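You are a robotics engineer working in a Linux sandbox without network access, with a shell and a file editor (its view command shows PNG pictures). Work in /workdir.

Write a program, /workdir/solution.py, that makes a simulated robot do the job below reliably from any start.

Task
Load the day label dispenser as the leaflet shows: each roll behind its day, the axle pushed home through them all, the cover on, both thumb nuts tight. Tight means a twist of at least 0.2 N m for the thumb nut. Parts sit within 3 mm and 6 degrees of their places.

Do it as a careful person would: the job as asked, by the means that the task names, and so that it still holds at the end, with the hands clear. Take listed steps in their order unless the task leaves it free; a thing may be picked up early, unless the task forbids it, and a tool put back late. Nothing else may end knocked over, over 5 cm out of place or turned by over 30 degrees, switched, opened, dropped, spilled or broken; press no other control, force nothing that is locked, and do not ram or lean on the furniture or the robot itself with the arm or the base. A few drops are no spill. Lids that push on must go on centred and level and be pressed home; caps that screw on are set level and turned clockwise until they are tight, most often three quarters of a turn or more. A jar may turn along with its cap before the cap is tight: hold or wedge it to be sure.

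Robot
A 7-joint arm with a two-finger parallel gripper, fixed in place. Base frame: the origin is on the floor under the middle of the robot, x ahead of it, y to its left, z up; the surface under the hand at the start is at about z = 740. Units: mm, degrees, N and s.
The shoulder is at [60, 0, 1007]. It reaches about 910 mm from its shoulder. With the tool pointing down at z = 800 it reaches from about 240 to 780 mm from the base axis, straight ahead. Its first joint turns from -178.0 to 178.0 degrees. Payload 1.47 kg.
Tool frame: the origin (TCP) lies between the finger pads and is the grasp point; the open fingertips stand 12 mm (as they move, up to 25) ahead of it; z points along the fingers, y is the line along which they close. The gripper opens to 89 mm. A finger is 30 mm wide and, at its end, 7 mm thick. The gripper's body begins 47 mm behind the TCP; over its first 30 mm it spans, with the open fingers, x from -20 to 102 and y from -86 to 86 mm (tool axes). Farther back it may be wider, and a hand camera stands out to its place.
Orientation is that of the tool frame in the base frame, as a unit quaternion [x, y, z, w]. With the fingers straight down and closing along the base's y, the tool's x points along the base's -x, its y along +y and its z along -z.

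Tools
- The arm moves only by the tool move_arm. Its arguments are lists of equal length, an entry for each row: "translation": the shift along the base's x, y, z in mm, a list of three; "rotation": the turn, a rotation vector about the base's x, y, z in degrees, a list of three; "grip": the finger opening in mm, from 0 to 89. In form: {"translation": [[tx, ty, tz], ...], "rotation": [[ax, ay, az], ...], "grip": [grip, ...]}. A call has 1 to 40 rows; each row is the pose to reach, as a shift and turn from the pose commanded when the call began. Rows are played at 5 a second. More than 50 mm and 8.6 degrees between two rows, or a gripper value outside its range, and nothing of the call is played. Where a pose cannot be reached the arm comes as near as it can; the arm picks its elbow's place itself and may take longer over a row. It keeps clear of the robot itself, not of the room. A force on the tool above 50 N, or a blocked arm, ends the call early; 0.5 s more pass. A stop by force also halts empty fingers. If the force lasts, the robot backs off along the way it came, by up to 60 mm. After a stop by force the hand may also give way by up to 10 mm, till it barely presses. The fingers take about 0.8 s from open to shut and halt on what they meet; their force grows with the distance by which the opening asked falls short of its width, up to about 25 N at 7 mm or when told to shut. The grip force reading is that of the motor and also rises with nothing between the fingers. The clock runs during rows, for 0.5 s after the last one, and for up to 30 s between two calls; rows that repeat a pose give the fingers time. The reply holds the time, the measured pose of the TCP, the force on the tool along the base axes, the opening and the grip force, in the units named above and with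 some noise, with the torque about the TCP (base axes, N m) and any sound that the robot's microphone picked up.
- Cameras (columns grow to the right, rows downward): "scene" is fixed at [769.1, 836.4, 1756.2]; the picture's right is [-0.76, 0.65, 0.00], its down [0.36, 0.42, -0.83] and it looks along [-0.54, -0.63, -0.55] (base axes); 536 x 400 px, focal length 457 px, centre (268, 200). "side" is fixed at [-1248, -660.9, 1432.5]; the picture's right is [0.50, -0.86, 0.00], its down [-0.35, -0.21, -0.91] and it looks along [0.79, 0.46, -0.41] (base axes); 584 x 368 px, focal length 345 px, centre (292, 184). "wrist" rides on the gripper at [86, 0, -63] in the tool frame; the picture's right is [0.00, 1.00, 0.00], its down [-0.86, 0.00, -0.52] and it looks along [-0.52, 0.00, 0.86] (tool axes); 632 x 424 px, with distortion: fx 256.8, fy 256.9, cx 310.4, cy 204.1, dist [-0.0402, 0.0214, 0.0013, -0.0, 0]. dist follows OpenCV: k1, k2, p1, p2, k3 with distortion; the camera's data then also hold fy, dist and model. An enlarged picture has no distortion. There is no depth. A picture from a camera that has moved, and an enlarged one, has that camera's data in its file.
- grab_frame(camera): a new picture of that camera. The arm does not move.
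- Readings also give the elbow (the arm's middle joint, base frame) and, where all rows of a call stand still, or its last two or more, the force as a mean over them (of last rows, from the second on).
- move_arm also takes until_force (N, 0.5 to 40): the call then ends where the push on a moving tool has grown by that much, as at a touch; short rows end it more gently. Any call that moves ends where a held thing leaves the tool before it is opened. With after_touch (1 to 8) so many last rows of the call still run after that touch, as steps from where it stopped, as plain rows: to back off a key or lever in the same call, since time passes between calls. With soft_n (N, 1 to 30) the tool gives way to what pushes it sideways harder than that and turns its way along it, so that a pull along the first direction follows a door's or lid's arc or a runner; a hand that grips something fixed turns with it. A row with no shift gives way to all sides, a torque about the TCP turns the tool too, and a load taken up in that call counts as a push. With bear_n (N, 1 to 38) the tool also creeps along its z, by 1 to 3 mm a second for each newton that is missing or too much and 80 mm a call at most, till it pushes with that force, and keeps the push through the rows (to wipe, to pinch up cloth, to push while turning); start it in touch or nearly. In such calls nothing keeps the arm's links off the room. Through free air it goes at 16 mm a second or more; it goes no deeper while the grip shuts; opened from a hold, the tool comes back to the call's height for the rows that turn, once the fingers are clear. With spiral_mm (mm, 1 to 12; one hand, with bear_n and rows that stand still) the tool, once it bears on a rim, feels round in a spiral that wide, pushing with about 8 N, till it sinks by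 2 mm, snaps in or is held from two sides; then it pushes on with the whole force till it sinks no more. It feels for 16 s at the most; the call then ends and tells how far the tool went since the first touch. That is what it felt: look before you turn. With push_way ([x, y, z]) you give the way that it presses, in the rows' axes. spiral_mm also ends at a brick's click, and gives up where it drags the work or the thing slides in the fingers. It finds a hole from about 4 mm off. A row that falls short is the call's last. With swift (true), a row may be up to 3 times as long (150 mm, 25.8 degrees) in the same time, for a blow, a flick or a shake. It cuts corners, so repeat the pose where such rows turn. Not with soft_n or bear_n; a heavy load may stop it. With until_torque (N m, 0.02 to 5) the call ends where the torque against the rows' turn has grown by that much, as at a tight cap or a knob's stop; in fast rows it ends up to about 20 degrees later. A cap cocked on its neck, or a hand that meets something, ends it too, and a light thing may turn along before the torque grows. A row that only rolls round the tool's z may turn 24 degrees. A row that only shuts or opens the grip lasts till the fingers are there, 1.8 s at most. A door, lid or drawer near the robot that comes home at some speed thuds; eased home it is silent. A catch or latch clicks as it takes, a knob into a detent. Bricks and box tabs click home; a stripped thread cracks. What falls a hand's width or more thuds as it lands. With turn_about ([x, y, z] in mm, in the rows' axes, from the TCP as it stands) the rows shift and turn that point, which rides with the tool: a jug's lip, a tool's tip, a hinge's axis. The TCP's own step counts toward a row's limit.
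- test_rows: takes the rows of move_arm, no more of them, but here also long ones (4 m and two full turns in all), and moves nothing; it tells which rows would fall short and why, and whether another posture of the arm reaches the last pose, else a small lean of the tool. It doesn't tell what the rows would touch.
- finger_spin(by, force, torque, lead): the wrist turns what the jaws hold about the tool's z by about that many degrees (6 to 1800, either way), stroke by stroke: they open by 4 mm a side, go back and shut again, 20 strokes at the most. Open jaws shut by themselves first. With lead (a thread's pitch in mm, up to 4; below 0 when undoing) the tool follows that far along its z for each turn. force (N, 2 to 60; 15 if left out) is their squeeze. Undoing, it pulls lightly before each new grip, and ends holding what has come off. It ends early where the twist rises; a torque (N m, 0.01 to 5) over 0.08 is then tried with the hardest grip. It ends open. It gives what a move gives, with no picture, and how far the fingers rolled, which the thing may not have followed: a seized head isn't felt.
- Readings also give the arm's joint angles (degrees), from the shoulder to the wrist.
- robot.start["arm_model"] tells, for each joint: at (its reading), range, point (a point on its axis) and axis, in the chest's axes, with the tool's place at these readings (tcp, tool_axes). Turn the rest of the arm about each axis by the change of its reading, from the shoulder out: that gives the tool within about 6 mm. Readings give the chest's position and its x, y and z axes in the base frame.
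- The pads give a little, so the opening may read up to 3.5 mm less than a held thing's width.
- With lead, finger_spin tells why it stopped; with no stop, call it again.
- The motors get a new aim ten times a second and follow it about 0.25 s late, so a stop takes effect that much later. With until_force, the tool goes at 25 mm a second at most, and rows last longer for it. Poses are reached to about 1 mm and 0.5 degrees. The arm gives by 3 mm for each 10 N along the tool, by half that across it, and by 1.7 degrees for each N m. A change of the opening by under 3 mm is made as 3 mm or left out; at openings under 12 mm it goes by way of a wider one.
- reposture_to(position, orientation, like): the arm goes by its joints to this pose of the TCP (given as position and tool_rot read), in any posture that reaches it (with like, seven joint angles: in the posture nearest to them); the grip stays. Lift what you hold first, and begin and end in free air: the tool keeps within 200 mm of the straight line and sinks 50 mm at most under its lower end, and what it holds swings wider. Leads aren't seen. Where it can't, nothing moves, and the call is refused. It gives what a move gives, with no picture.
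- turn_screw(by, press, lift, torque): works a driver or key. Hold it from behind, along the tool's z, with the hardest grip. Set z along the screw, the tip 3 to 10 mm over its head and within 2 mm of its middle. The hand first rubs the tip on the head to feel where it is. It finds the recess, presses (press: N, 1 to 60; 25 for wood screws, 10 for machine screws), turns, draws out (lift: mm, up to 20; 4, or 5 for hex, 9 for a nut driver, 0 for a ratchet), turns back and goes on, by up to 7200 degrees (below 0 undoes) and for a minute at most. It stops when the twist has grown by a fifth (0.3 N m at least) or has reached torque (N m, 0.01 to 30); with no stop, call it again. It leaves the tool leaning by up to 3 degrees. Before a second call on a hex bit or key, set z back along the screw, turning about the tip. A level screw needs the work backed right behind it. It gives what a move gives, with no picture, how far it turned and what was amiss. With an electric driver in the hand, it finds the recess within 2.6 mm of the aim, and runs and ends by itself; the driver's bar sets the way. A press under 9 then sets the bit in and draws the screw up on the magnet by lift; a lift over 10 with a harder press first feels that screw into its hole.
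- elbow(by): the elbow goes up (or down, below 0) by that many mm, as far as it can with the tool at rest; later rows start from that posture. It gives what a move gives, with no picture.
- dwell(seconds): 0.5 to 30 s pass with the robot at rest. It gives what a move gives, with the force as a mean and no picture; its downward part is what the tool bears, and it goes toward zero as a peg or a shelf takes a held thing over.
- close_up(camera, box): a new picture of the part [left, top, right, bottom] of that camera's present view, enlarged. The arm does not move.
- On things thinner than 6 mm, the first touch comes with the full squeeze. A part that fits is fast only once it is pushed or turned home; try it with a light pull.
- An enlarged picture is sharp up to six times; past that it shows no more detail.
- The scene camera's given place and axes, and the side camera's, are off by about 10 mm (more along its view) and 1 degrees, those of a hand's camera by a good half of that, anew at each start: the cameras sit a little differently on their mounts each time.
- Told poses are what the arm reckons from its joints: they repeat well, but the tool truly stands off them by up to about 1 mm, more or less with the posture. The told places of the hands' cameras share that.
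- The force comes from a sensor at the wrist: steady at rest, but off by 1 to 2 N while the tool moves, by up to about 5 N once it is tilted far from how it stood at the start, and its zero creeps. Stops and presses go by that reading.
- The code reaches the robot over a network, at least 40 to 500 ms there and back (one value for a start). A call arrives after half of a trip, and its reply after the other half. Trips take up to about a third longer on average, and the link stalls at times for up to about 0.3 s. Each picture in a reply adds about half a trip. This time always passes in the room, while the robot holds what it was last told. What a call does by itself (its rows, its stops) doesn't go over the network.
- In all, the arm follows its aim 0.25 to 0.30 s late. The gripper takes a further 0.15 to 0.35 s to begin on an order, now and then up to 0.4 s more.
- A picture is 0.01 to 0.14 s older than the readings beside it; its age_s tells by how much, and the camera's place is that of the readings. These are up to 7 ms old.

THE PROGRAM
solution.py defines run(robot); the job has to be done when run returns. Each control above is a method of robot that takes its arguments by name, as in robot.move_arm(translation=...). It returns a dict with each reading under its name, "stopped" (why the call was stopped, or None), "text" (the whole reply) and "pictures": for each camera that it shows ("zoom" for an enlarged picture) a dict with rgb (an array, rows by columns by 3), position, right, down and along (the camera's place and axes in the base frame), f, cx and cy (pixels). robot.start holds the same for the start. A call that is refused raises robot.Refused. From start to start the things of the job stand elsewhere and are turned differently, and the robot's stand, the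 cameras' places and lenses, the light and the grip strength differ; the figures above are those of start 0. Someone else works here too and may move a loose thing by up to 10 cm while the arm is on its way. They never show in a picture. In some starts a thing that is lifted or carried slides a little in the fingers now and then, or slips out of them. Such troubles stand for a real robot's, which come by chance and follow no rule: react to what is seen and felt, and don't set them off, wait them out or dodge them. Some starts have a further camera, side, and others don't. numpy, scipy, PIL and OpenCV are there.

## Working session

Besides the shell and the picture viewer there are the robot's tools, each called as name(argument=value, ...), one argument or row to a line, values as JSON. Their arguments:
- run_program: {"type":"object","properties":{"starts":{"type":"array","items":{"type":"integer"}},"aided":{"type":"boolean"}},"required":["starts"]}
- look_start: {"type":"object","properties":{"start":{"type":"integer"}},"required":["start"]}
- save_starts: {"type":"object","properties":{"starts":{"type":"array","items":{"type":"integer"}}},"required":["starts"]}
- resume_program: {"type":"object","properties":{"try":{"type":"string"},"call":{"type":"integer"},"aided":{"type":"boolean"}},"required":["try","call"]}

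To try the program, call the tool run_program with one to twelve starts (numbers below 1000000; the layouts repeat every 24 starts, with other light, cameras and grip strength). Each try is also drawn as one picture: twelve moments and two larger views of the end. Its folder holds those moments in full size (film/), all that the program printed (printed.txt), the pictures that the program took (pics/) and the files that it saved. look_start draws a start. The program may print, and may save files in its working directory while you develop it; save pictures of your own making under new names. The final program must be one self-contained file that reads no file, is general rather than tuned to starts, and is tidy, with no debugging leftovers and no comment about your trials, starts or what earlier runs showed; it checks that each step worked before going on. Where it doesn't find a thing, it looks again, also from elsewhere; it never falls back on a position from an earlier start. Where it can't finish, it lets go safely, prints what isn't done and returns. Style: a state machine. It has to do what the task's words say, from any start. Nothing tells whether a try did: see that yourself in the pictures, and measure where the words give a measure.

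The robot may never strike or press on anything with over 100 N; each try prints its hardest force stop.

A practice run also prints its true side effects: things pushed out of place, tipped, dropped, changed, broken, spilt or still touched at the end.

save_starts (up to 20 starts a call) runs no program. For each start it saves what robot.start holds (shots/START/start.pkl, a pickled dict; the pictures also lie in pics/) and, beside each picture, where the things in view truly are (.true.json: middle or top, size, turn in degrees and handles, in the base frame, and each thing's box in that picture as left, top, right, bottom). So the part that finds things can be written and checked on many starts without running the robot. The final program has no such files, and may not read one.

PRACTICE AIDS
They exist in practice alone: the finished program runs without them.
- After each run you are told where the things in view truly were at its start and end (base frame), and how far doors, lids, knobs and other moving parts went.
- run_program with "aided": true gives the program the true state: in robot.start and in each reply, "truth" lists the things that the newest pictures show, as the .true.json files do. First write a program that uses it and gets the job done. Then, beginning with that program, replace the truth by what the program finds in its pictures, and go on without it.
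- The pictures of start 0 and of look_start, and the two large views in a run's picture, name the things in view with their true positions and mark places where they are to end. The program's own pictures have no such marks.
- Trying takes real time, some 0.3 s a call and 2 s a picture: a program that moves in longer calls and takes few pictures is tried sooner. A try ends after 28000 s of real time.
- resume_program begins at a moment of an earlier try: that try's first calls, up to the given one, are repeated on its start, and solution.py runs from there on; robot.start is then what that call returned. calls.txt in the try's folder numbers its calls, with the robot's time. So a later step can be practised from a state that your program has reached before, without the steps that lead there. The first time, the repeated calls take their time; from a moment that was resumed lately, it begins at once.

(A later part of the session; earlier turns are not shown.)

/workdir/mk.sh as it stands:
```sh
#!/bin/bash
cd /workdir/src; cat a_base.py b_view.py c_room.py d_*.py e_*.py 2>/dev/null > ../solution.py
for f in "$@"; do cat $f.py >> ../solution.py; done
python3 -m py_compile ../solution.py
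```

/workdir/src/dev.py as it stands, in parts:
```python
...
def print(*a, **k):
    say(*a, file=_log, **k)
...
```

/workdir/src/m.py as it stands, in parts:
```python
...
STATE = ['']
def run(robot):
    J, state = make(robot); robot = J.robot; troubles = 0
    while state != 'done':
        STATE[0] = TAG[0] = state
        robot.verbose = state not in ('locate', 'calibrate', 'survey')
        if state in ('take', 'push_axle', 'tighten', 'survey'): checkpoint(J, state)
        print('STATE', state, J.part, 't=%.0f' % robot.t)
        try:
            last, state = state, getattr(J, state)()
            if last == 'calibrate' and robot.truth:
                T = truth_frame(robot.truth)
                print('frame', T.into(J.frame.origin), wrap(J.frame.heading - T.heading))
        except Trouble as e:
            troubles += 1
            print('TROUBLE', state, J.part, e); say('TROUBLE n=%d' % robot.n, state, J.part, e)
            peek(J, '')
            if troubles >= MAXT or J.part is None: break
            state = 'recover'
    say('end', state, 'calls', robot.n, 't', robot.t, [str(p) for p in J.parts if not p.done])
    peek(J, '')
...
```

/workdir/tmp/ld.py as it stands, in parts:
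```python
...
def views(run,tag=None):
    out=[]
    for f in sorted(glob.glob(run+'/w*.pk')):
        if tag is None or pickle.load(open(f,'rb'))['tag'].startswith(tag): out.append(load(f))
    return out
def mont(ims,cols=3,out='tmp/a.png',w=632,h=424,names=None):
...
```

run_program(
  starts=[24,26,27,28,29,30,32,33,37,38,43,44],
  aided=true,
)

```text
start 24: the program crashed; ended at 0 s after 0 calls; force stops 0; side effects: none; picture: runs/024_start24/film.png
truly, at the start (base frame, mm): blue label roll middle [161.0, -646.0, 770.0], turned -45.0 degrees; yellow label roll middle [281.0, -647.0, 770.0], turned -45.0 degrees; red label roll middle [121.0, -685.0, 770.0], turned -45.0 degrees; brown label roll middle [240.0, -567.0, 770.0], turned -45.0 degrees; green label roll middle [202.0, -726.0, 770.0], turned -45.0 degrees; orange label roll middle [200.0, -606.0, 770.0], turned -45.0 degrees; black label roll middle [242.0, -687.0, 770.0], turned -45.0 degrees; axle rod middle [249.0, -314.0, 748.0], turned -136.0 degrees; clear cover middle [482.0, -518.0, 755.0], turned -135.0 degrees; thumb nut middle [139.0, -453.0, 748.0], turned -171.0 degrees; thumb nut middle [109.0, -600.0, 748.0], turned 40.0 degrees
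truly, at the end (base frame, mm): blue label roll middle [161.0, -646.0, 770.0], turned -45.0 degrees; yellow label roll middle [281.0, -647.0, 770.0], turned -45.0 degrees; red label roll middle [121.0, -685.0, 770.0], turned -45.0 degrees; brown label roll middle [240.0, -567.0, 770.0], turned -45.0 degrees; green label roll middle [202.0, -726.0, 770.0], turned -45.0 degrees; orange label roll middle [200.0, -606.0, 770.0], turned -45.0 degrees; black label roll middle [242.0, -687.0, 770.0], turned -45.0 degrees; axle rod middle [249.0, -314.0, 748.0], turned -136.0 degrees; clear cover middle [482.0, -518.0, 755.0], turned -135.0 degrees; thumb nut middle [139.0, -453.0, 748.0], turned -171.0 degrees; thumb nut middle [109.0, -600.0, 748.0], turned 40.0 degrees
Traceback (most recent call last):
  File "solution.py", line 1664, in run
    STATE[0] = TAG[0] = 'locate'; J.locate(); TAG[0] = 'calibrate'; J.calibrate()
    ^^^^^
NameError: name 'STATE' is not defined

start 26: the program crashed; ended at 0 s after 0 calls; force stops 0; side effects: none; picture: runs/024_start26/film.png
truly, at the start (base frame, mm): blue label roll middle [161.0, -646.0, 770.0], turned -45.0 degrees; yellow label roll middle [281.0, -647.0, 770.0], turned -45.0 degrees; red label roll middle [121.0, -685.0, 770.0], turned -45.0 degrees; brown label roll middle [240.0, -567.0, 770.0], turned -45.0 degrees; green label roll middle [202.0, -726.0, 770.0], turned -45.0 degrees; orange label roll middle [200.0, -606.0, 770.0], turned -45.0 degrees; black label roll middle [242.0, -687.0, 770.0], turned -45.0 degrees; axle rod middle [284.0, -297.0, 748.0], turned -42.0 degrees; clear cover middle [505.0, -515.0, 755.0], turned -137.0 degrees; thumb nut middle [174.0, -458.0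, 748.0], turned -103.0 degrees; thumb nut middle [77.0, -444.0, 748.0], turned -147.0 degrees
truly, at the end (base frame, mm): blue label roll middle [161.0, -646.0, 770.0], turned -45.0 degrees; yellow label roll middle [281.0, -647.0, 770.0], turned -45.0 degrees; red label roll middle [121.0, -685.0, 770.0], turned -45.0 degrees; brown label roll middle [240.0, -567.0, 770.0], turned -45.0 degrees; green label roll middle [202.0, -726.0, 770.0], turned -45.0 degrees; orange label roll middle [200.0, -606.0, 770.0], turned -45.0 degrees; black label roll middle [242.0, -687.0, 770.0], turned -45.0 degrees; axle rod middle [284.0, -297.0, 748.0], turned -42.0 degrees; clear cover middle [505.0, -515.0, 755.0], turned -137.0 degrees; thumb nut middle [174.0, -458.0, 748.0], turned -103.0 degrees; thumb nut middle [77.0, -444.0, 748.0], turned -147.0 degrees
Traceback (most recent call last):
  File "solution.py", line 1664, in run
    STATE[0] = TAG[0] = 'locate'; J.locate(); TAG[0] = 'calibrate'; J.calibrate()
    ^^^^^
NameError: name 'STATE' is not defined

start 27: the program crashed; ended at 0 s after 0 calls; force stops 0; side effects: none; picture: runs/024_start27/film.png
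truly, at the start (base frame, mm): blue label roll middle [161.0, -646.0, 770.0], turned -45.0 degrees; yellow label roll middle [281.0, -647.0, 770.0], turned -45.0 degrees; red label roll middle [121.0, -685.0, 770.0], turned -45.0 degrees; brown label roll middle [240.0, -567.0, 770.0], turned -45.0 degrees; green label roll middle [202.0, -726.0, 770.0], turned -45.0 degrees; orange label roll middle [200.0, -606.0, 770.0], turned -45.0 degrees; black label roll middle [242.0, -687.0, 770.0], turned -45.0 degrees; axle rod middle [226.0, -376.0, 748.0], turned -135.0 degrees; clear cover middle [523.0, -451.0, 755.0], turned -136.0 degrees; thumb nut middle [225.0, -493.0, 748.0], turned -160.0 degrees; thumb nut middle [152.0, -535.0, 748.0], turned -132.0 degrees
truly, at the end (base frame, mm): blue label roll middle [161.0, -646.0, 770.0], turned -45.0 degrees; yellow label roll middle [281.0, -647.0, 770.0], turned -45.0 degrees; red label roll middle [121.0, -685.0, 770.0], turned -45.0 degrees; brown label roll middle [240.0, -567.0, 770.0], turned -45.0 degrees; green label roll middle [202.0, -726.0, 770.0], turned -45.0 degrees; orange label roll middle [200.0, -606.0, 770.0], turned -45.0 degrees; black label roll middle [242.0, -687.0, 770.0], turned -45.0 degrees; axle rod middle [226.0, -376.0, 748.0], turned -135.0 degrees; clear cover middle [523.0, -451.0, 755.0], turned -136.0 degrees; thumb nut middle [225.0, -493.0, 748.0], turned -160.0 degrees; thumb nut middle [152.0, -535.0, 748.0], turned -132.0 degrees
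Traceback (most recent call last):
  File "solution.py", line 1664, in run
    STATE[0] = TAG[0] = 'locate'; J.locate(); TAG[0] = 'calibrate'; J.calibrate()
    ^^^^^
NameError: name 'STATE' is not defined

start 28: the program crashed; ended at 0 s after 0 calls; force stops 0; side effects: none; picture: runs/024_start28/film.png
truly, at the start (base frame, mm): blue label roll middle [570.0, -243.0, 770.0], turned 0.0 degrees; yellow label roll middle [656.0, -159.0, 770.0], turned 0.0 degrees; red label roll middle [570.0, -299.0, 770.0], turned 0.0 degrees; brown label roll middle [570.0, -131.0, 770.0], turned 0.0 degrees; green label roll middle [656.0, -271.0, 770.0], turned 0.0 degrees; orange label roll middle [570.0, -187.0, 770.0], turned 0.0 degrees; black label roll middle [656.0, -215.0, 770.0], turned 0.0 degrees; axle rod middle [504.0, 65.0, 757.0], turned -90.0 degrees; clear cover middle [700.0, 147.0, 755.0], turned -85.0 degrees; thumb nut middle [411.0, -29.0, 748.0], turned -139.0 degrees; thumb nut middle [452.0, -136.0, 748.0], turned 109.0 degrees
truly, at the end (base frame, mm): blue label roll middle [570.0, -243.0, 770.0], turned 0.0 degrees; yellow label roll middle [656.0, -159.0, 770.0], turned 0.0 degrees; red label roll middle [570.0, -299.0, 770.0], turned 0.0 degrees; brown label roll middle [570.0, -131.0, 770.0], turned 0.0 degrees; green label roll middle [656.0, -271.0, 770.0], turned 0.0 degrees; orange label roll middle [570.0, -187.0, 770.0], turned 0.0 degrees; black label roll middle [656.0, -215.0, 770.0], turned 0.0 degrees; axle rod middle [504.0, 65.0, 757.0], turned -90.0 degrees; clear cover middle [700.0, 147.0, 755.0], turned -85.0 degrees; thumb nut middle [411.0, -29.0, 748.0], turned -139.0 degrees; thumb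 nut middle [452.0, -136.0, 748.0], turned 109.0 degrees
Traceback (most recent call last):
  File "solution.py", line 1664, in run
    STATE[0] = TAG[0] = 'locate'; J.locate(); TAG[0] = 'calibrate'; J.calibrate()
    ^^^^^
NameError: name 'STATE' is not defined

start 29: the program crashed; ended at 0 s after 0 calls; force stops 0; side effects: none; picture: runs/024_start29/film.png
truly, at the start (base frame, mm): blue label roll middle [161.0, -646.0, 770.0], turned -45.0 degrees; yellow label roll middle [281.0, -647.0, 770.0], turned -45.0 degrees; red label roll middle [121.0, -685.0, 770.0], turned -45.0 degrees; brown label roll middle [240.0, -567.0, 770.0], turned -45.0 degrees; green label roll middle [202.0, -726.0, 770.0], turned -45.0 degrees; orange label roll middle [200.0, -606.0, 770.0], turned -45.0 degrees; black label roll middle [242.0, -687.0, 770.0], turned -45.0 degrees; axle rod middle [300.0, -226.0, 748.0], turned -71.0 degrees; clear cover middle [551.0, -414.0, 752.0], turned -128.0 degrees; thumb nut middle [149.0, -499.0, 748.0], turned -159.0 degrees; thumb nut middle [78.0, -441.0, 748.0], turned -156.0 degrees; bearing ring middle [629.0, -148.0, 745.0], turned -135.0 degrees
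truly, at the end (base frame, mm): blue label roll middle [161.0, -646.0, 770.0], turned -45.0 degrees; yellow label roll middle [281.0, -647.0, 770.0], turned -45.0 degrees; red label roll middle [121.0, -685.0, 770.0], turned -45.0 degrees; brown label roll middle [240.0, -567.0, 770.0], turned -45.0 degrees; green label roll middle [202.0, -726.0, 770.0], turned -45.0 degrees; orange label roll middle [200.0, -606.0, 770.0], turned -45.0 degrees; black label roll middle [242.0, -687.0, 770.0], turned -45.0 degrees; axle rod middle [300.0, -226.0, 748.0], turned -71.0 degrees; clear cover middle [551.0, -414.0, 752.0], turned -128.0 degrees; thumb nut middle [149.0, -499.0, 748.0], turned -159.0 degrees; thumb nut middle [78.0, -441.0, 748.0], turned -156.0 degrees; bearing ring middle [629.0, -148.0, 745.0], turned -135.0 degrees
Traceback (most recent call last):
  File "solution.py", line 1664, in run
    STATE[0] = TAG[0] = 'locate'; J.locate(); TAG[0] = 'calibrate'; J.calibrate()
    ^^^^^
NameError: name 'STATE' is not defined

start 30: the program crashed; ended at 0 s after 0 calls; force stops 0; side effects: none; picture: runs/024_start30/film.png
truly, at the start (base frame, mm): blue label roll middle [457.0, 180.0, 770.0], turned -90.0 degrees; yellow label roll middle [541.0, 94.0, 770.0], turned -90.0 degrees; red label roll middle [401.0, 180.0, 770.0], turned -90.0 degrees; brown label roll middle [569.0, 180.0, 770.0], turned -90.0 degrees; green label roll middle [429.0, 94.0, 770.0], turned -90.0 degrees; orange label roll middle [513.0, 180.0, 770.0], turned -90.0 degrees; black label roll middle [485.0, 94.0, 770.0], turned -90.0 degrees; axle rod middle [678.0, 315.0, 748.0], turned 173.0 degrees; clear cover middle [756.0, 42.0, 755.0],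 turned 179.0 degrees; thumb nut middle [511.0, 268.0, 748.0], turned -171.0 degrees; thumb nut middle [486.0, 362.0, 748.0], turned 174.0 degrees; day label leaflet middle [665.0, -142.0, 873.0], turned -177.0 degrees
truly, at the end (base frame, mm): blue label roll middle [457.0, 180.0, 770.0], turned -90.0 degrees; yellow label roll middle [541.0, 94.0, 770.0], turned -90.0 degrees; red label roll middle [401.0, 180.0, 770.0], turned -90.0 degrees; brown label roll middle [569.0, 180.0, 770.0], turned -90.0 degrees; green label roll middle [429.0, 94.0, 770.0], turned -90.0 degrees; orange label roll middle [513.0, 180.0, 770.0], turned -90.0 degrees; black label roll middle [485.0, 94.0, 770.0], turned -90.0 degrees; axle rod middle [678.0, 315.0, 748.0], turned 173.0 degrees; clear cover middle [756.0, 42.0, 755.0], turned 179.0 degrees; thumb nut middle [511.0, 268.0, 748.0], turned -171.0 degrees; thumb nut middle [486.0, 362.0, 748.0], turned 174.0 degrees; day label leaflet middle [665.0, -142.0, 873.0], turned -177.0 degrees
Traceback (most recent call last):
  File "solution.py", line 1664, in run
    STATE[0] = TAG[0] = 'locate'; J.locate(); TAG[0] = 'calibrate'; J.calibrate()
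    ^^^^^
NameError: name 'STATE' is not defined

start 32: the program crashed; ended at 0 s after 0 calls; force stops 0; side effects: none; picture: runs/024_start32/film.png
truly, at the start (base frame, mm): blue label roll middle [570.0, -243.0, 770.0], turned 0.0 degrees; yellow label roll middle [656.0, -159.0, 770.0], turned 0.0 degrees; red label roll middle [570.0, -299.0, 770.0], turned 0.0 degrees; brown label roll middle [570.0, -131.0, 770.0], turned 0.0 degrees; green label roll middle [656.0, -271.0, 770.0], turned 0.0 degrees; orange label roll middle [570.0, -187.0, 770.0], turned 0.0 degrees; black label roll middle [656.0, -215.0, 770.0], turned 0.0 degrees; axle rod middle [478.0, 30.0, 749.0], turned -117.0 degrees; clear cover middle [727.0, 74.0, 755.0], turned -91.0 degrees; thumb nut middle [477.0, -153.0, 748.0], turned -107.0 degrees; thumb nut middle [415.0, -253.0, 748.0], turned -109.0 degrees
truly, at the end (base frame, mm): blue label roll middle [570.0, -243.0, 770.0], turned 0.0 degrees; yellow label roll middle [656.0, -159.0, 770.0], turned 0.0 degrees; red label roll middle [570.0, -299.0, 770.0], turned 0.0 degrees; brown label roll middle [570.0, -131.0, 770.0], turned 0.0 degrees; green label roll middle [656.0, -271.0, 770.0], turned 0.0 degrees; orange label roll middle [570.0, -187.0, 770.0], turned 0.0 degrees; black label roll middle [656.0, -215.0, 770.0], turned 0.0 degrees; axle rod middle [478.0, 30.0, 749.0], turned -117.0 degrees; clear cover middle [727.0, 74.0, 755.0], turned -91.0 degrees; thumb nut middle [477.0, -153.0, 748.0], turned -107.0 degrees; thumb nut middle [415.0, -253.0, 748.0], turned -109.0 degrees
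Traceback (most recent call last):
  File "solution.py", line 1664, in run
    STATE[0] = TAG[0] = 'locate'; J.locate(); TAG[0] = 'calibrate'; J.calibrate()
    ^^^^^
NameError: name 'STATE' is not defined

start 33: the program crashed; ended at 0 s after 0 calls; force stops 0; side effects: none; picture: runs/024_start33/film.png
truly, at the start (base frame, mm): blue label roll middle [570.0, -343.0, 770.0], turned 0.0 degrees; yellow label roll middle [656.0, -259.0, 770.0], turned 0.0 degrees; red label roll middle [570.0, -399.0, 770.0], turned 0.0 degrees; brown label roll middle [570.0, -231.0, 770.0], turned 0.0 degrees; green label roll middle [656.0, -371.0, 770.0], turned 0.0 degrees; orange label roll middle [570.0, -287.0, 770.0], turned 0.0 degrees; black label roll middle [656.0, -315.0, 770.0], turned 0.0 degrees; axle rod middle [504.0, -35.0, 757.0], turned -90.0 degrees; clear cover middle [694.0, 14.0, 755.0], turned -89.0 degrees; thumb nut middle [463.0, -247.0, 748.0], turned -142.0 degrees; thumb nut middle [498.0, -331.0, 748.0], turned -118.0 degrees
truly, at the end (base frame, mm): blue label roll middle [570.0, -343.0, 770.0], turned 0.0 degrees; yellow label roll middle [656.0, -259.0, 770.0], turned 0.0 degrees; red label roll middle [570.0, -399.0, 770.0], turned 0.0 degrees; brown label roll middle [570.0, -231.0, 770.0], turned 0.0 degrees; green label roll middle [656.0, -371.0, 770.0], turned 0.0 degrees; orange label roll middle [570.0, -287.0, 770.0], turned 0.0 degrees; black label roll middle [656.0, -315.0, 770.0], turned 0.0 degrees; axle rod middle [504.0, -35.0, 757.0], turned -90.0 degrees; clear cover middle [694.0, 14.0, 755.0], turned -89.0 degrees; thumb nut middle [463.0, -247.0, 748.0], turned -142.0 degrees; thumb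 nut middle [498.0, -331.0, 748.0], turned -118.0 degrees
Traceback (most recent call last):
  File "solution.py", line 1664, in run
    STATE[0] = TAG[0] = 'locate'; J.locate(); TAG[0] = 'calibrate'; J.calibrate()
    ^^^^^
NameError: name 'STATE' is not defined

start 37: the program crashed; ended at 0 s after 0 calls; force stops 0; side effects: none; picture: runs/024_start37/film.png
truly, at the start (base frame, mm): blue label roll middle [457.0, 129.0, 770.0], turned -90.0 degrees; yellow label roll middle [541.0, 43.0, 770.0], turned -90.0 degrees; red label roll middle [401.0, 129.0, 770.0], turned -90.0 degrees; brown label roll middle [569.0, 129.0, 770.0], turned -90.0 degrees; green label roll middle [429.0, 43.0, 770.0], turned -90.0 degrees; orange label roll middle [513.0, 129.0, 770.0], turned -90.0 degrees; black label roll middle [485.0, 43.0, 770.0], turned -90.0 degrees; axle rod middle [695.0, 288.0, 748.0], turned -130.0 degrees; clear cover middle [777.0, 9.0, 755.0], turned 177.0 degrees; thumb nut middle [569.0, 205.0, 748.0], turned 146.0 degrees; thumb nut middle [505.0, 269.0, 748.0], turned -157.0 degrees; day label leaflet middle [650.0, -181.0, 873.0], turned -174.0 degrees; probe thermometer middle [550.0, -688.0, 909.0], turned 180.0 degrees
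truly, at the end (base frame, mm): blue label roll middle [457.0, 129.0, 770.0], turned -90.0 degrees; yellow label roll middle [541.0, 43.0, 770.0], turned -90.0 degrees; red label roll middle [401.0, 129.0, 770.0], turned -90.0 degrees; brown label roll middle [569.0, 129.0, 770.0], turned -90.0 degrees; green label roll middle [429.0, 43.0, 770.0], turned -90.0 degrees; orange label roll middle [513.0, 129.0, 770.0], turned -90.0 degrees; black label roll middle [485.0, 43.0, 770.0], turned -90.0 degrees; axle rod middle [695.0, 288.0, 748.0], turned -130.0 degrees; clear cover middle [777.0, 9.0, 755.0], turned 177.0 degrees; thumb nut middle [569.0, 205.0, 748.0], turned 146.0 degrees; thumb nut middle [505.0, 269.0, 748.0], turned -157.0 degrees; day label leaflet middle [650.0, -181.0, 873.0], turned -174.0 degrees; probe thermometer middle [550.0, -688.0, 909.0], turned 180.0 degrees
Traceback (most recent call last):
  File "solution.py", line 1664, in run
    STATE[0] = TAG[0] = 'locate'; J.locate(); TAG[0] = 'calibrate'; J.calibrate()
    ^^^^^
NameError: name 'STATE' is not defined

start 38: the program crashed; ended at 0 s after 0 calls; force stops 0; side effects: none; picture: runs/024_start38/film.png
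truly, at the start (base frame, mm): blue label roll middle [457.0, 179.0, 770.0], turned -90.0 degrees; yellow label roll middle [541.0, 93.0, 770.0], turned -90.0 degrees; red label roll middle [401.0, 179.0, 770.0], turned -90.0 degrees; brown label roll middle [569.0, 179.0, 770.0], turned -90.0 degrees; green label roll middle [429.0, 93.0, 770.0], turned -90.0 degrees; orange label roll middle [513.0, 179.0, 770.0], turned -90.0 degrees; black label roll middle [485.0, 93.0, 770.0], turned -90.0 degrees; axle rod middle [843.0, 323.0, 748.0], turned -19.0 degrees; clear cover middle [719.0, 9.0, 753.0], turned 177.0 degrees; thumb nut middle [544.0, 255.0, 748.0], turned -178.0 degrees; thumb nut middle [492.0, 287.0, 748.0], turned 168.0 degrees
truly, at the end (base frame, mm): blue label roll middle [457.0, 179.0, 770.0], turned -90.0 degrees; yellow label roll middle [541.0, 93.0, 770.0], turned -90.0 degrees; red label roll middle [401.0, 179.0, 770.0], turned -90.0 degrees; brown label roll middle [569.0, 179.0, 770.0], turned -90.0 degrees; green label roll middle [429.0, 93.0, 770.0], turned -90.0 degrees; orange label roll middle [513.0, 179.0, 770.0], turned -90.0 degrees; black label roll middle [485.0, 93.0, 770.0], turned -90.0 degrees; axle rod middle [843.0, 323.0, 748.0], turned -19.0 degrees; clear cover middle [719.0, 9.0, 753.0], turned 177.0 degrees; thumb nut middle [544.0, 255.0, 748.0], turned -178.0 degrees; thumb nut middle [492.0, 287.0, 748.0], turned 168.0 degrees
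Traceback (most recent call last):
  File "solution.py", line 1664, in run
    STATE[0] = TAG[0] = 'locate'; J.locate(); TAG[0] = 'calibrate'; J.calibrate()
    ^^^^^
NameError: name 'STATE' is not defined

start 43: the program crashed; ended at 0 s after 0 calls; force stops 0; side effects: none; picture: runs/024_start43/film.png
truly, at the start (base frame, mm): blue label roll middle [457.0, 79.0, 770.0], turned -90.0 degrees; yellow label roll middle [541.0, -7.0, 770.0], turned -90.0 degrees; red label roll middle [401.0, 79.0, 770.0], turned -90.0 degrees; brown label roll middle [569.0, 79.0, 770.0], turned -90.0 degrees; green label roll middle [429.0, -7.0, 770.0], turned -90.0 degrees; orange label roll middle [513.0, 79.0, 770.0], turned -90.0 degrees; black label roll middle [485.0, -7.0, 770.0], turned -90.0 degrees; axle rod middle [710.0, 225.0, 748.0], turned -159.0 degrees; clear cover middle [775.0, -41.0, 755.0], turned -178.0 degrees; thumb nut middle [545.0, 208.0, 748.0], turned -157.0 degrees; thumb nut middle [456.0, 210.0, 748.0], turned -76.0 degrees; day label leaflet middle [663.0, -234.0, 873.0], turned -177.0 degrees
truly, at the end (base frame, mm): blue label roll middle [457.0, 79.0, 770.0], turned -90.0 degrees; yellow label roll middle [541.0, -7.0, 770.0], turned -90.0 degrees; red label roll middle [401.0, 79.0, 770.0], turned -90.0 degrees; brown label roll middle [569.0, 79.0, 770.0], turned -90.0 degrees; green label roll middle [429.0, -7.0, 770.0], turned -90.0 degrees; orange label roll middle [513.0, 79.0, 770.0], turned -90.0 degrees; black label roll middle [485.0, -7.0, 770.0], turned -90.0 degrees; axle rod middle [710.0, 225.0, 748.0], turned -159.0 degrees; clear cover middle [775.0, -41.0, 755.0], turned -178.0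 degrees; thumb nut middle [545.0, 208.0, 748.0], turned -157.0 degrees; thumb nut middle [456.0, 210.0, 748.0], turned -76.0 degrees; day label leaflet middle [663.0, -234.0, 873.0], turned -177.0 degrees
Traceback (most recent call last):
  File "solution.py", line 1664, in run
    STATE[0] = TAG[0] = 'locate'; J.locate(); TAG[0] = 'calibrate'; J.calibrate()
    ^^^^^
NameError: name 'STATE' is not defined

start 44: the program crashed; ended at 0 s after 0 calls; force stops 0; side effects: none; picture: runs/024_start44/film.png
truly, at the start (base frame, mm): blue label roll middle [457.0, 29.0, 770.0], turned -90.0 degrees; yellow label roll middle [541.0, -57.0, 770.0], turned -90.0 degrees; red label roll middle [401.0, 29.0, 770.0], turned -90.0 degrees; brown label roll middle [569.0, 29.0, 770.0], turned -90.0 degrees; green label roll middle [429.0, -57.0, 770.0], turned -90.0 degrees; orange label roll middle [513.0, 29.0, 770.0], turned -90.0 degrees; black label roll middle [485.0, -57.0, 770.0], turned -90.0 degrees; axle rod middle [805.0, 207.0, 750.0], turned -117.0 degrees; clear cover middle [741.0, -99.0, 755.0], turned 174.0 degrees; thumb nut middle [541.0, 146.0, 748.0], turned -178.0 degrees; thumb nut middle [540.0, 94.0, 748.0], turned 175.0 degrees
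truly, at the end (base frame, mm): blue label roll middle [457.0, 29.0, 770.0], turned -90.0 degrees; yellow label roll middle [541.0, -57.0, 770.0], turned -90.0 degrees; red label roll middle [401.0, 29.0, 770.0], turned -90.0 degrees; brown label roll middle [569.0, 29.0, 770.0], turned -90.0 degrees; green label roll middle [429.0, -57.0, 770.0], turned -90.0 degrees; orange label roll middle [513.0, 29.0, 770.0], turned -90.0 degrees; black label roll middle [485.0, -57.0, 770.0], turned -90.0 degrees; axle rod middle [805.0, 207.0, 750.0], turned -117.0 degrees; clear cover middle [741.0, -99.0, 755.0], turned 174.0 degrees; thumb nut middle [541.0, 146.0, 748.0], turned -178.0 degrees; thumb nut middle [540.0, 94.0, 748.0], turned 175.0 degrees
Traceback (most recent call last):
  File "solution.py", line 1664, in run
    STATE[0] = TAG[0] = 'locate'; J.locate(); TAG[0] = 'calibrate'; J.calibrate()
    ^^^^^
NameError: name 'STATE' is not defined
```

```bash
cd /workdir && python3 - <<'E'
m=open('src/m.py').read()
i=m.index('def run(robot):')
open('src/dev.py','a').write(m[:i]); open('src/m.py','w').write(m[i:])
E
cat > tmp/names.py <<'E'
import ast,builtins,sys,symtable
src=open('/workdir/solution.py').read()
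top=symtable.symtable(src,'s','exec')
G={s.get_name() for s in top.get_symbols() if s.is_assigned() or s.is_imported() or s.is_namespace()}|set(dir(builtins))
def walk(t):
    for s in t.get_symbols():
        if s.is_global() and s.is_referenced() and s.get_name() not in G: print('UNDEFINED',s.get_name(),'in',t.get_name())
    for c in t.get_children(): walk(c)
walk(top)
E
echo 'python3 /workdir/tmp/names.py' >> mk.sh; ./mk.sh dev x7; rm -rf runs/024_*
```

```text
(no output)
```

run_program(
  starts=[26,27,28,29,32,37,38,44],
  aided=true,
)

```text
start 26: the program ran to its end; ended at 92 s after 52 calls; force stops 0; side effects: none; picture: runs/025_start26/film.png
truly, at the start (base frame, mm): blue label roll middle [161.0, -646.0, 770.0], turned -45.0 degrees; yellow label roll middle [281.0, -647.0, 770.0], turned -45.0 degrees; red label roll middle [121.0, -685.0, 770.0], turned -45.0 degrees; brown label roll middle [240.0, -567.0, 770.0], turned -45.0 degrees; green label roll middle [202.0, -726.0, 770.0], turned -45.0 degrees; orange label roll middle [200.0, -606.0, 770.0], turned -45.0 degrees; black label roll middle [242.0, -687.0, 770.0], turned -45.0 degrees; axle rod middle [284.0, -297.0, 748.0], turned -42.0 degrees; clear cover middle [505.0, -515.0, 755.0], turned -137.0 degrees; thumb nut middle [174.0, -458.0, 748.0], turned -103.0 degrees; thumb nut middle [77.0, -444.0, 748.0], turned -147.0 degrees
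truly, at the end (base frame, mm): blue label roll middle [161.0, -646.0, 770.0], turned -45.0 degrees; yellow label roll middle [281.0, -647.0, 770.0], turned -45.0 degrees; red label roll middle [121.0, -685.0, 770.0], turned -45.0 degrees; brown label roll middle [240.0, -567.0, 770.0], turned -45.0 degrees; green label roll middle [202.0, -726.0, 770.0], turned -45.0 degrees; orange label roll middle [200.0, -606.0, 770.0], turned -45.0 degrees; black label roll middle [242.0, -687.0, 770.0], turned -45.0 degrees; axle rod middle [284.0, -297.0, 748.0], turned -42.0 degrees; clear cover middle [505.0, -515.0, 755.0], turned -137.0 degrees; thumb nut middle [174.0, -458.0, 748.0], turned -103.0 degrees; thumb nut middle [77.0, -444.0, 748.0], turned -147.0 degrees
frame [ 0.29 -0.01 -0.28] -0.15

start 27: the program ran to its end; ended at 83 s after 48 calls; force stops 0; side effects: none; picture: runs/025_start27/film.png
truly, at the start (base frame, mm): blue label roll middle [161.0, -646.0, 770.0], turned -45.0 degrees; yellow label roll middle [281.0, -647.0, 770.0], turned -45.0 degrees; red label roll middle [121.0, -685.0, 770.0], turned -45.0 degrees; brown label roll middle [240.0, -567.0, 770.0], turned -45.0 degrees; green label roll middle [202.0, -726.0, 770.0], turned -45.0 degrees; orange label roll middle [200.0, -606.0, 770.0], turned -45.0 degrees; black label roll middle [242.0, -687.0, 770.0], turned -45.0 degrees; axle rod middle [226.0, -376.0, 748.0], turned -135.0 degrees; clear cover middle [523.0, -451.0, 755.0], turned -136.0 degrees; thumb nut middle [225.0, -493.0, 748.0], turned -160.0 degrees; thumb nut middle [152.0, -535.0, 748.0], turned -132.0 degrees
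truly, at the end (base frame, mm): blue label roll middle [161.0, -646.0, 770.0], turned -45.0 degrees; yellow label roll middle [281.0, -647.0, 770.0], turned -45.0 degrees; red label roll middle [121.0, -685.0, 770.0], turned -45.0 degrees; brown label roll middle [240.0, -567.0, 770.0], turned -45.0 degrees; green label roll middle [202.0, -726.0, 770.0], turned -45.0 degrees; orange label roll middle [200.0, -606.0, 770.0], turned -45.0 degrees; black label roll middle [242.0, -687.0, 770.0], turned -45.0 degrees; axle rod middle [226.0, -376.0, 748.0], turned -135.0 degrees; clear cover middle [523.0, -451.0, 755.0], turned -136.0 degrees; thumb nut middle [225.0, -493.0, 748.0], turned -160.0 degrees; thumb nut middle [152.0, -535.0, 748.0], turned -132.0 degrees; day label leaflet middle [560.0, -675.0, 873.0], turned -135.0 degrees
frame [0.21 1.03 0.14] -0.05

start 28: the program ran to its end; ended at 95 s after 51 calls; force stops 0; side effects: none; picture: runs/025_start28/film.png
truly, at the start (base frame, mm): blue label roll middle [570.0, -243.0, 770.0], turned 0.0 degrees; yellow label roll middle [656.0, -159.0, 770.0], turned 0.0 degrees; red label roll middle [570.0, -299.0, 770.0], turned 0.0 degrees; brown label roll middle [570.0, -131.0, 770.0], turned 0.0 degrees; green label roll middle [656.0, -271.0, 770.0], turned 0.0 degrees; orange label roll middle [570.0, -187.0, 770.0], turned 0.0 degrees; black label roll middle [656.0, -215.0, 770.0], turned 0.0 degrees; axle rod middle [504.0, 65.0, 757.0], turned -90.0 degrees; clear cover middle [700.0, 147.0, 755.0], turned -85.0 degrees; thumb nut middle [411.0, -29.0, 748.0], turned -139.0 degrees; thumb nut middle [452.0, -136.0, 748.0], turned 109.0 degrees
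truly, at the end (base frame, mm): blue label roll middle [570.0, -243.0, 770.0], turned 0.0 degrees; yellow label roll middle [656.0, -159.0, 770.0], turned 0.0 degrees; red label roll middle [570.0, -299.0, 770.0], turned 0.0 degrees; brown label roll middle [570.0, -131.0, 770.0], turned 0.0 degrees; green label roll middle [656.0, -271.0, 770.0], turned 0.0 degrees; orange label roll middle [570.0, -187.0, 770.0], turned 0.0 degrees; black label roll middle [656.0, -215.0, 770.0], turned 0.0 degrees; axle rod middle [504.0, 65.0, 757.0], turned -90.0 degrees; clear cover middle [700.0, 147.0, 755.0], turned -85.0 degrees; thumb nut middle [411.0, -29.0, 748.0], turned -139.0 degrees; thumb nut middle [452.0, -136.0, 748.0], turned 109.0 degrees; day label leaflet middle [876.0, -80.0, 873.0], turned -85.0 degrees
frame [-0.93  1.74  1.35] 0.15

start 29: the program ran to its end; ended at 94 s after 55 calls; force stops 0; side effects: none; picture: runs/025_start29/film.png
truly, at the start (base frame, mm): blue label roll middle [161.0, -646.0, 770.0], turned -45.0 degrees; yellow label roll middle [281.0, -647.0, 770.0], turned -45.0 degrees; red label roll middle [121.0, -685.0, 770.0], turned -45.0 degrees; brown label roll middle [240.0, -567.0, 770.0], turned -45.0 degrees; green label roll middle [202.0, -726.0, 770.0], turned -45.0 degrees; orange label roll middle [200.0, -606.0, 770.0], turned -45.0 degrees; black label roll middle [242.0, -687.0, 770.0], turned -45.0 degrees; axle rod middle [300.0, -226.0, 748.0], turned -71.0 degrees; clear cover middle [551.0, -414.0, 752.0], turned -128.0 degrees; thumb nut middle [149.0, -499.0, 748.0], turned -159.0 degrees; thumb nut middle [78.0, -441.0, 748.0], turned -156.0 degrees; bearing ring middle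 [629.0, -148.0, 745.0], turned -135.0 degrees
truly, at the end (base frame, mm): blue label roll middle [161.0, -646.0, 770.0], turned -45.0 degrees; yellow label roll middle [281.0, -647.0, 770.0], turned -45.0 degrees; red label roll middle [121.0, -685.0, 770.0], turned -45.0 degrees; brown label roll middle [240.0, -567.0, 770.0], turned -45.0 degrees; green label roll middle [202.0, -726.0, 770.0], turned -45.0 degrees; orange label roll middle [200.0, -606.0, 770.0], turned -45.0 degrees; black label roll middle [242.0, -687.0, 770.0], turned -45.0 degrees; axle rod middle [300.0, -226.0, 748.0], turned -71.0 degrees; clear cover middle [551.0, -414.0, 752.0], turned -128.0 degrees; thumb nut middle [149.0, -499.0, 748.0], turned -159.0 degrees; thumb nut middle [78.0, -441.0, 748.0], turned -156.0 degrees
frame [ 0.05 -0.24 -0.29] -0.06

start 32: the program ran to its end; ended at 86 s after 50 calls; force stops 0; side effects: none; picture: runs/025_start32/film.png
truly, at the start (base frame, mm): blue label roll middle [570.0, -243.0, 770.0], turned 0.0 degrees; yellow label roll middle [656.0, -159.0, 770.0], turned 0.0 degrees; red label roll middle [570.0, -299.0, 770.0], turned 0.0 degrees; brown label roll middle [570.0, -131.0, 770.0], turned 0.0 degrees; green label roll middle [656.0, -271.0, 770.0], turned 0.0 degrees; orange label roll middle [570.0, -187.0, 770.0], turned 0.0 degrees; black label roll middle [656.0, -215.0, 770.0], turned 0.0 degrees; axle rod middle [478.0, 30.0, 749.0], turned -117.0 degrees; clear cover middle [727.0, 74.0, 755.0], turned -91.0 degrees; thumb nut middle [477.0, -153.0, 748.0], turned -107.0 degrees; thumb nut middle [415.0, -253.0, 748.0], turned -109.0 degrees
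truly, at the end (base frame, mm): blue label roll middle [570.0, -243.0, 770.0], turned 0.0 degrees; yellow label roll middle [656.0, -159.0, 770.0], turned 0.0 degrees; red label roll middle [570.0, -299.0, 770.0], turned 0.0 degrees; brown label roll middle [570.0, -131.0, 770.0], turned 0.0 degrees; green label roll middle [656.0, -271.0, 770.0], turned 0.0 degrees; orange label roll middle [570.0, -187.0, 770.0], turned 0.0 degrees; black label roll middle [656.0, -215.0, 770.0], turned 0.0 degrees; axle rod middle [478.0, 30.0, 749.0], turned -117.0 degrees; clear cover middle [727.0, 74.0, 755.0], turned -91.0 degrees; thumb nut middle [477.0, -153.0, 748.0], turned -107.0 degrees; thumb nut middle [415.0, -253.0, 748.0], turned -109.0 degrees
frame [ 1.14 -0.56  0.1 ] 0.12

start 37: the program ran to its end; ended at 82 s after 52 calls; force stops 0; side effects: none; picture: runs/025_start37/film.png
truly, at the start (base frame, mm): blue label roll middle [457.0, 129.0, 770.0], turned -90.0 degrees; yellow label roll middle [541.0, 43.0, 770.0], turned -90.0 degrees; red label roll middle [401.0, 129.0, 770.0], turned -90.0 degrees; brown label roll middle [569.0, 129.0, 770.0], turned -90.0 degrees; green label roll middle [429.0, 43.0, 770.0], turned -90.0 degrees; orange label roll middle [513.0, 129.0, 770.0], turned -90.0 degrees; black label roll middle [485.0, 43.0, 770.0], turned -90.0 degrees; axle rod middle [695.0, 288.0, 748.0], turned -130.0 degrees; clear cover middle [777.0, 9.0, 755.0], turned 177.0 degrees; thumb nut middle [569.0, 205.0, 748.0], turned 146.0 degrees; thumb nut middle [505.0, 269.0, 748.0], turned -157.0 degrees; day label leaflet middle [650.0, -181.0, 873.0], turned -174.0 degrees; probe thermometer middle [550.0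, -688.0, 909.0], turned 180.0 degrees
truly, at the end (base frame, mm): blue label roll middle [457.0, 129.0, 770.0], turned -90.0 degrees; yellow label roll middle [541.0, 43.0, 770.0], turned -90.0 degrees; red label roll middle [401.0, 129.0, 770.0], turned -90.0 degrees; brown label roll middle [569.0, 129.0, 770.0], turned -90.0 degrees; green label roll middle [429.0, 43.0, 770.0], turned -90.0 degrees; orange label roll middle [513.0, 129.0, 770.0], turned -90.0 degrees; black label roll middle [485.0, 43.0, 770.0], turned -90.0 degrees; axle rod middle [695.0, 288.0, 748.0], turned -130.0 degrees; clear cover middle [777.0, 9.0, 755.0], turned 177.0 degrees; thumb nut middle [569.0, 205.0, 748.0], turned 146.0 degrees; thumb nut middle [505.0, 269.0, 748.0], turned -157.0 degrees
frame [0.2  1.3  0.38] -0.02

start 38: the program ran to its end; ended at 85 s after 48 calls; force stops 0; side effects: none; picture: runs/025_start38/film.png
truly, at the start (base frame, mm): blue label roll middle [457.0, 179.0, 770.0], turned -90.0 degrees; yellow label roll middle [541.0, 93.0, 770.0], turned -90.0 degrees; red label roll middle [401.0, 179.0, 770.0], turned -90.0 degrees; brown label roll middle [569.0, 179.0, 770.0], turned -90.0 degrees; green label roll middle [429.0, 93.0, 770.0], turned -90.0 degrees; orange label roll middle [513.0, 179.0, 770.0], turned -90.0 degrees; black label roll middle [485.0, 93.0, 770.0], turned -90.0 degrees; axle rod middle [843.0, 323.0, 748.0], turned -19.0 degrees; clear cover middle [719.0, 9.0, 753.0], turned 177.0 degrees; thumb nut middle [544.0, 255.0, 748.0], turned -178.0 degrees; thumb nut middle [492.0, 287.0, 748.0], turned 168.0 degrees
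truly, at the end (base frame, mm): blue label roll middle [457.0, 179.0, 770.0], turned -90.0 degrees; yellow label roll middle [541.0, 93.0, 770.0], turned -90.0 degrees; red label roll middle [401.0, 179.0, 770.0], turned -90.0 degrees; brown label roll middle [569.0, 179.0, 770.0], turned -90.0 degrees; green label roll middle [429.0, 93.0, 770.0], turned -90.0 degrees; orange label roll middle [513.0, 179.0, 770.0], turned -90.0 degrees; black label roll middle [485.0, 93.0, 770.0], turned -90.0 degrees; axle rod middle [843.0, 323.0, 748.0], turned -19.0 degrees; clear cover middle [719.0, 9.0, 753.0], turned 177.0 degrees; thumb nut middle [544.0, 255.0, 748.0], turned -178.0 degrees; thumb nut middle [492.0, 287.0, 748.0], turned 168.0 degrees; day label leaflet middle [610.0, -149.0, 873.0], turned 179.0 degrees
frame [ 1.28  1.5  -0.05] 0.2
axle set_aside

start 44: the program ran to its end; ended at 96 s after 50 calls; force stops 0; side effects: none; picture: runs/025_start44/film.png
truly, at the start (base frame, mm): blue label roll middle [457.0, 29.0, 770.0], turned -90.0 degrees; yellow label roll middle [541.0, -57.0, 770.0], turned -90.0 degrees; red label roll middle [401.0, 29.0, 770.0], turned -90.0 degrees; brown label roll middle [569.0, 29.0, 770.0], turned -90.0 degrees; green label roll middle [429.0, -57.0, 770.0], turned -90.0 degrees; orange label roll middle [513.0, 29.0, 770.0], turned -90.0 degrees; black label roll middle [485.0, -57.0, 770.0], turned -90.0 degrees; axle rod middle [805.0, 207.0, 750.0], turned -117.0 degrees; clear cover middle [741.0, -99.0, 755.0], turned 174.0 degrees; thumb nut middle [541.0, 146.0, 748.0], turned -178.0 degrees; thumb nut middle [540.0, 94.0, 748.0], turned 175.0 degrees
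truly, at the end (base frame, mm): blue label roll middle [457.0, 29.0, 770.0], turned -90.0 degrees; yellow label roll middle [541.0, -57.0, 770.0], turned -90.0 degrees; red label roll middle [401.0, 29.0, 770.0], turned -90.0 degrees; brown label roll middle [569.0, 29.0, 770.0], turned -90.0 degrees; green label roll middle [429.0, -57.0, 770.0], turned -90.0 degrees; orange label roll middle [513.0, 29.0, 770.0], turned -90.0 degrees; black label roll middle [485.0, -57.0, 770.0], turned -90.0 degrees; axle rod middle [805.0, 207.0, 750.0], turned -117.0 degrees; clear cover middle [741.0, -99.0, 755.0], turned 174.0 degrees; thumb nut middle [541.0, 146.0, 748.0], turned -178.0 degrees; thumb nut middle [540.0, 94.0, 748.0], turned 175.0 degrees; day label leaflet middle [671.0, -265.0, 873.0], turned 178.0 degrees
frame [ 0.59  0.83 -0.08] -0.04
```

```bash
cd /workdir && cat > tmp/t2.py <<'E'
exec(open('tmp/ld.py').read())
V=[]
for r in sorted(glob.glob('runs/025_*')):
    z=views(r,'zoom axle'); h=views(r,'hover axle')
    V+=z[:1]+z[-1:]+h
mont(V,cols=6,w=330,h=222)
E
python3 tmp/t2.py
```

```text
(no output)
```

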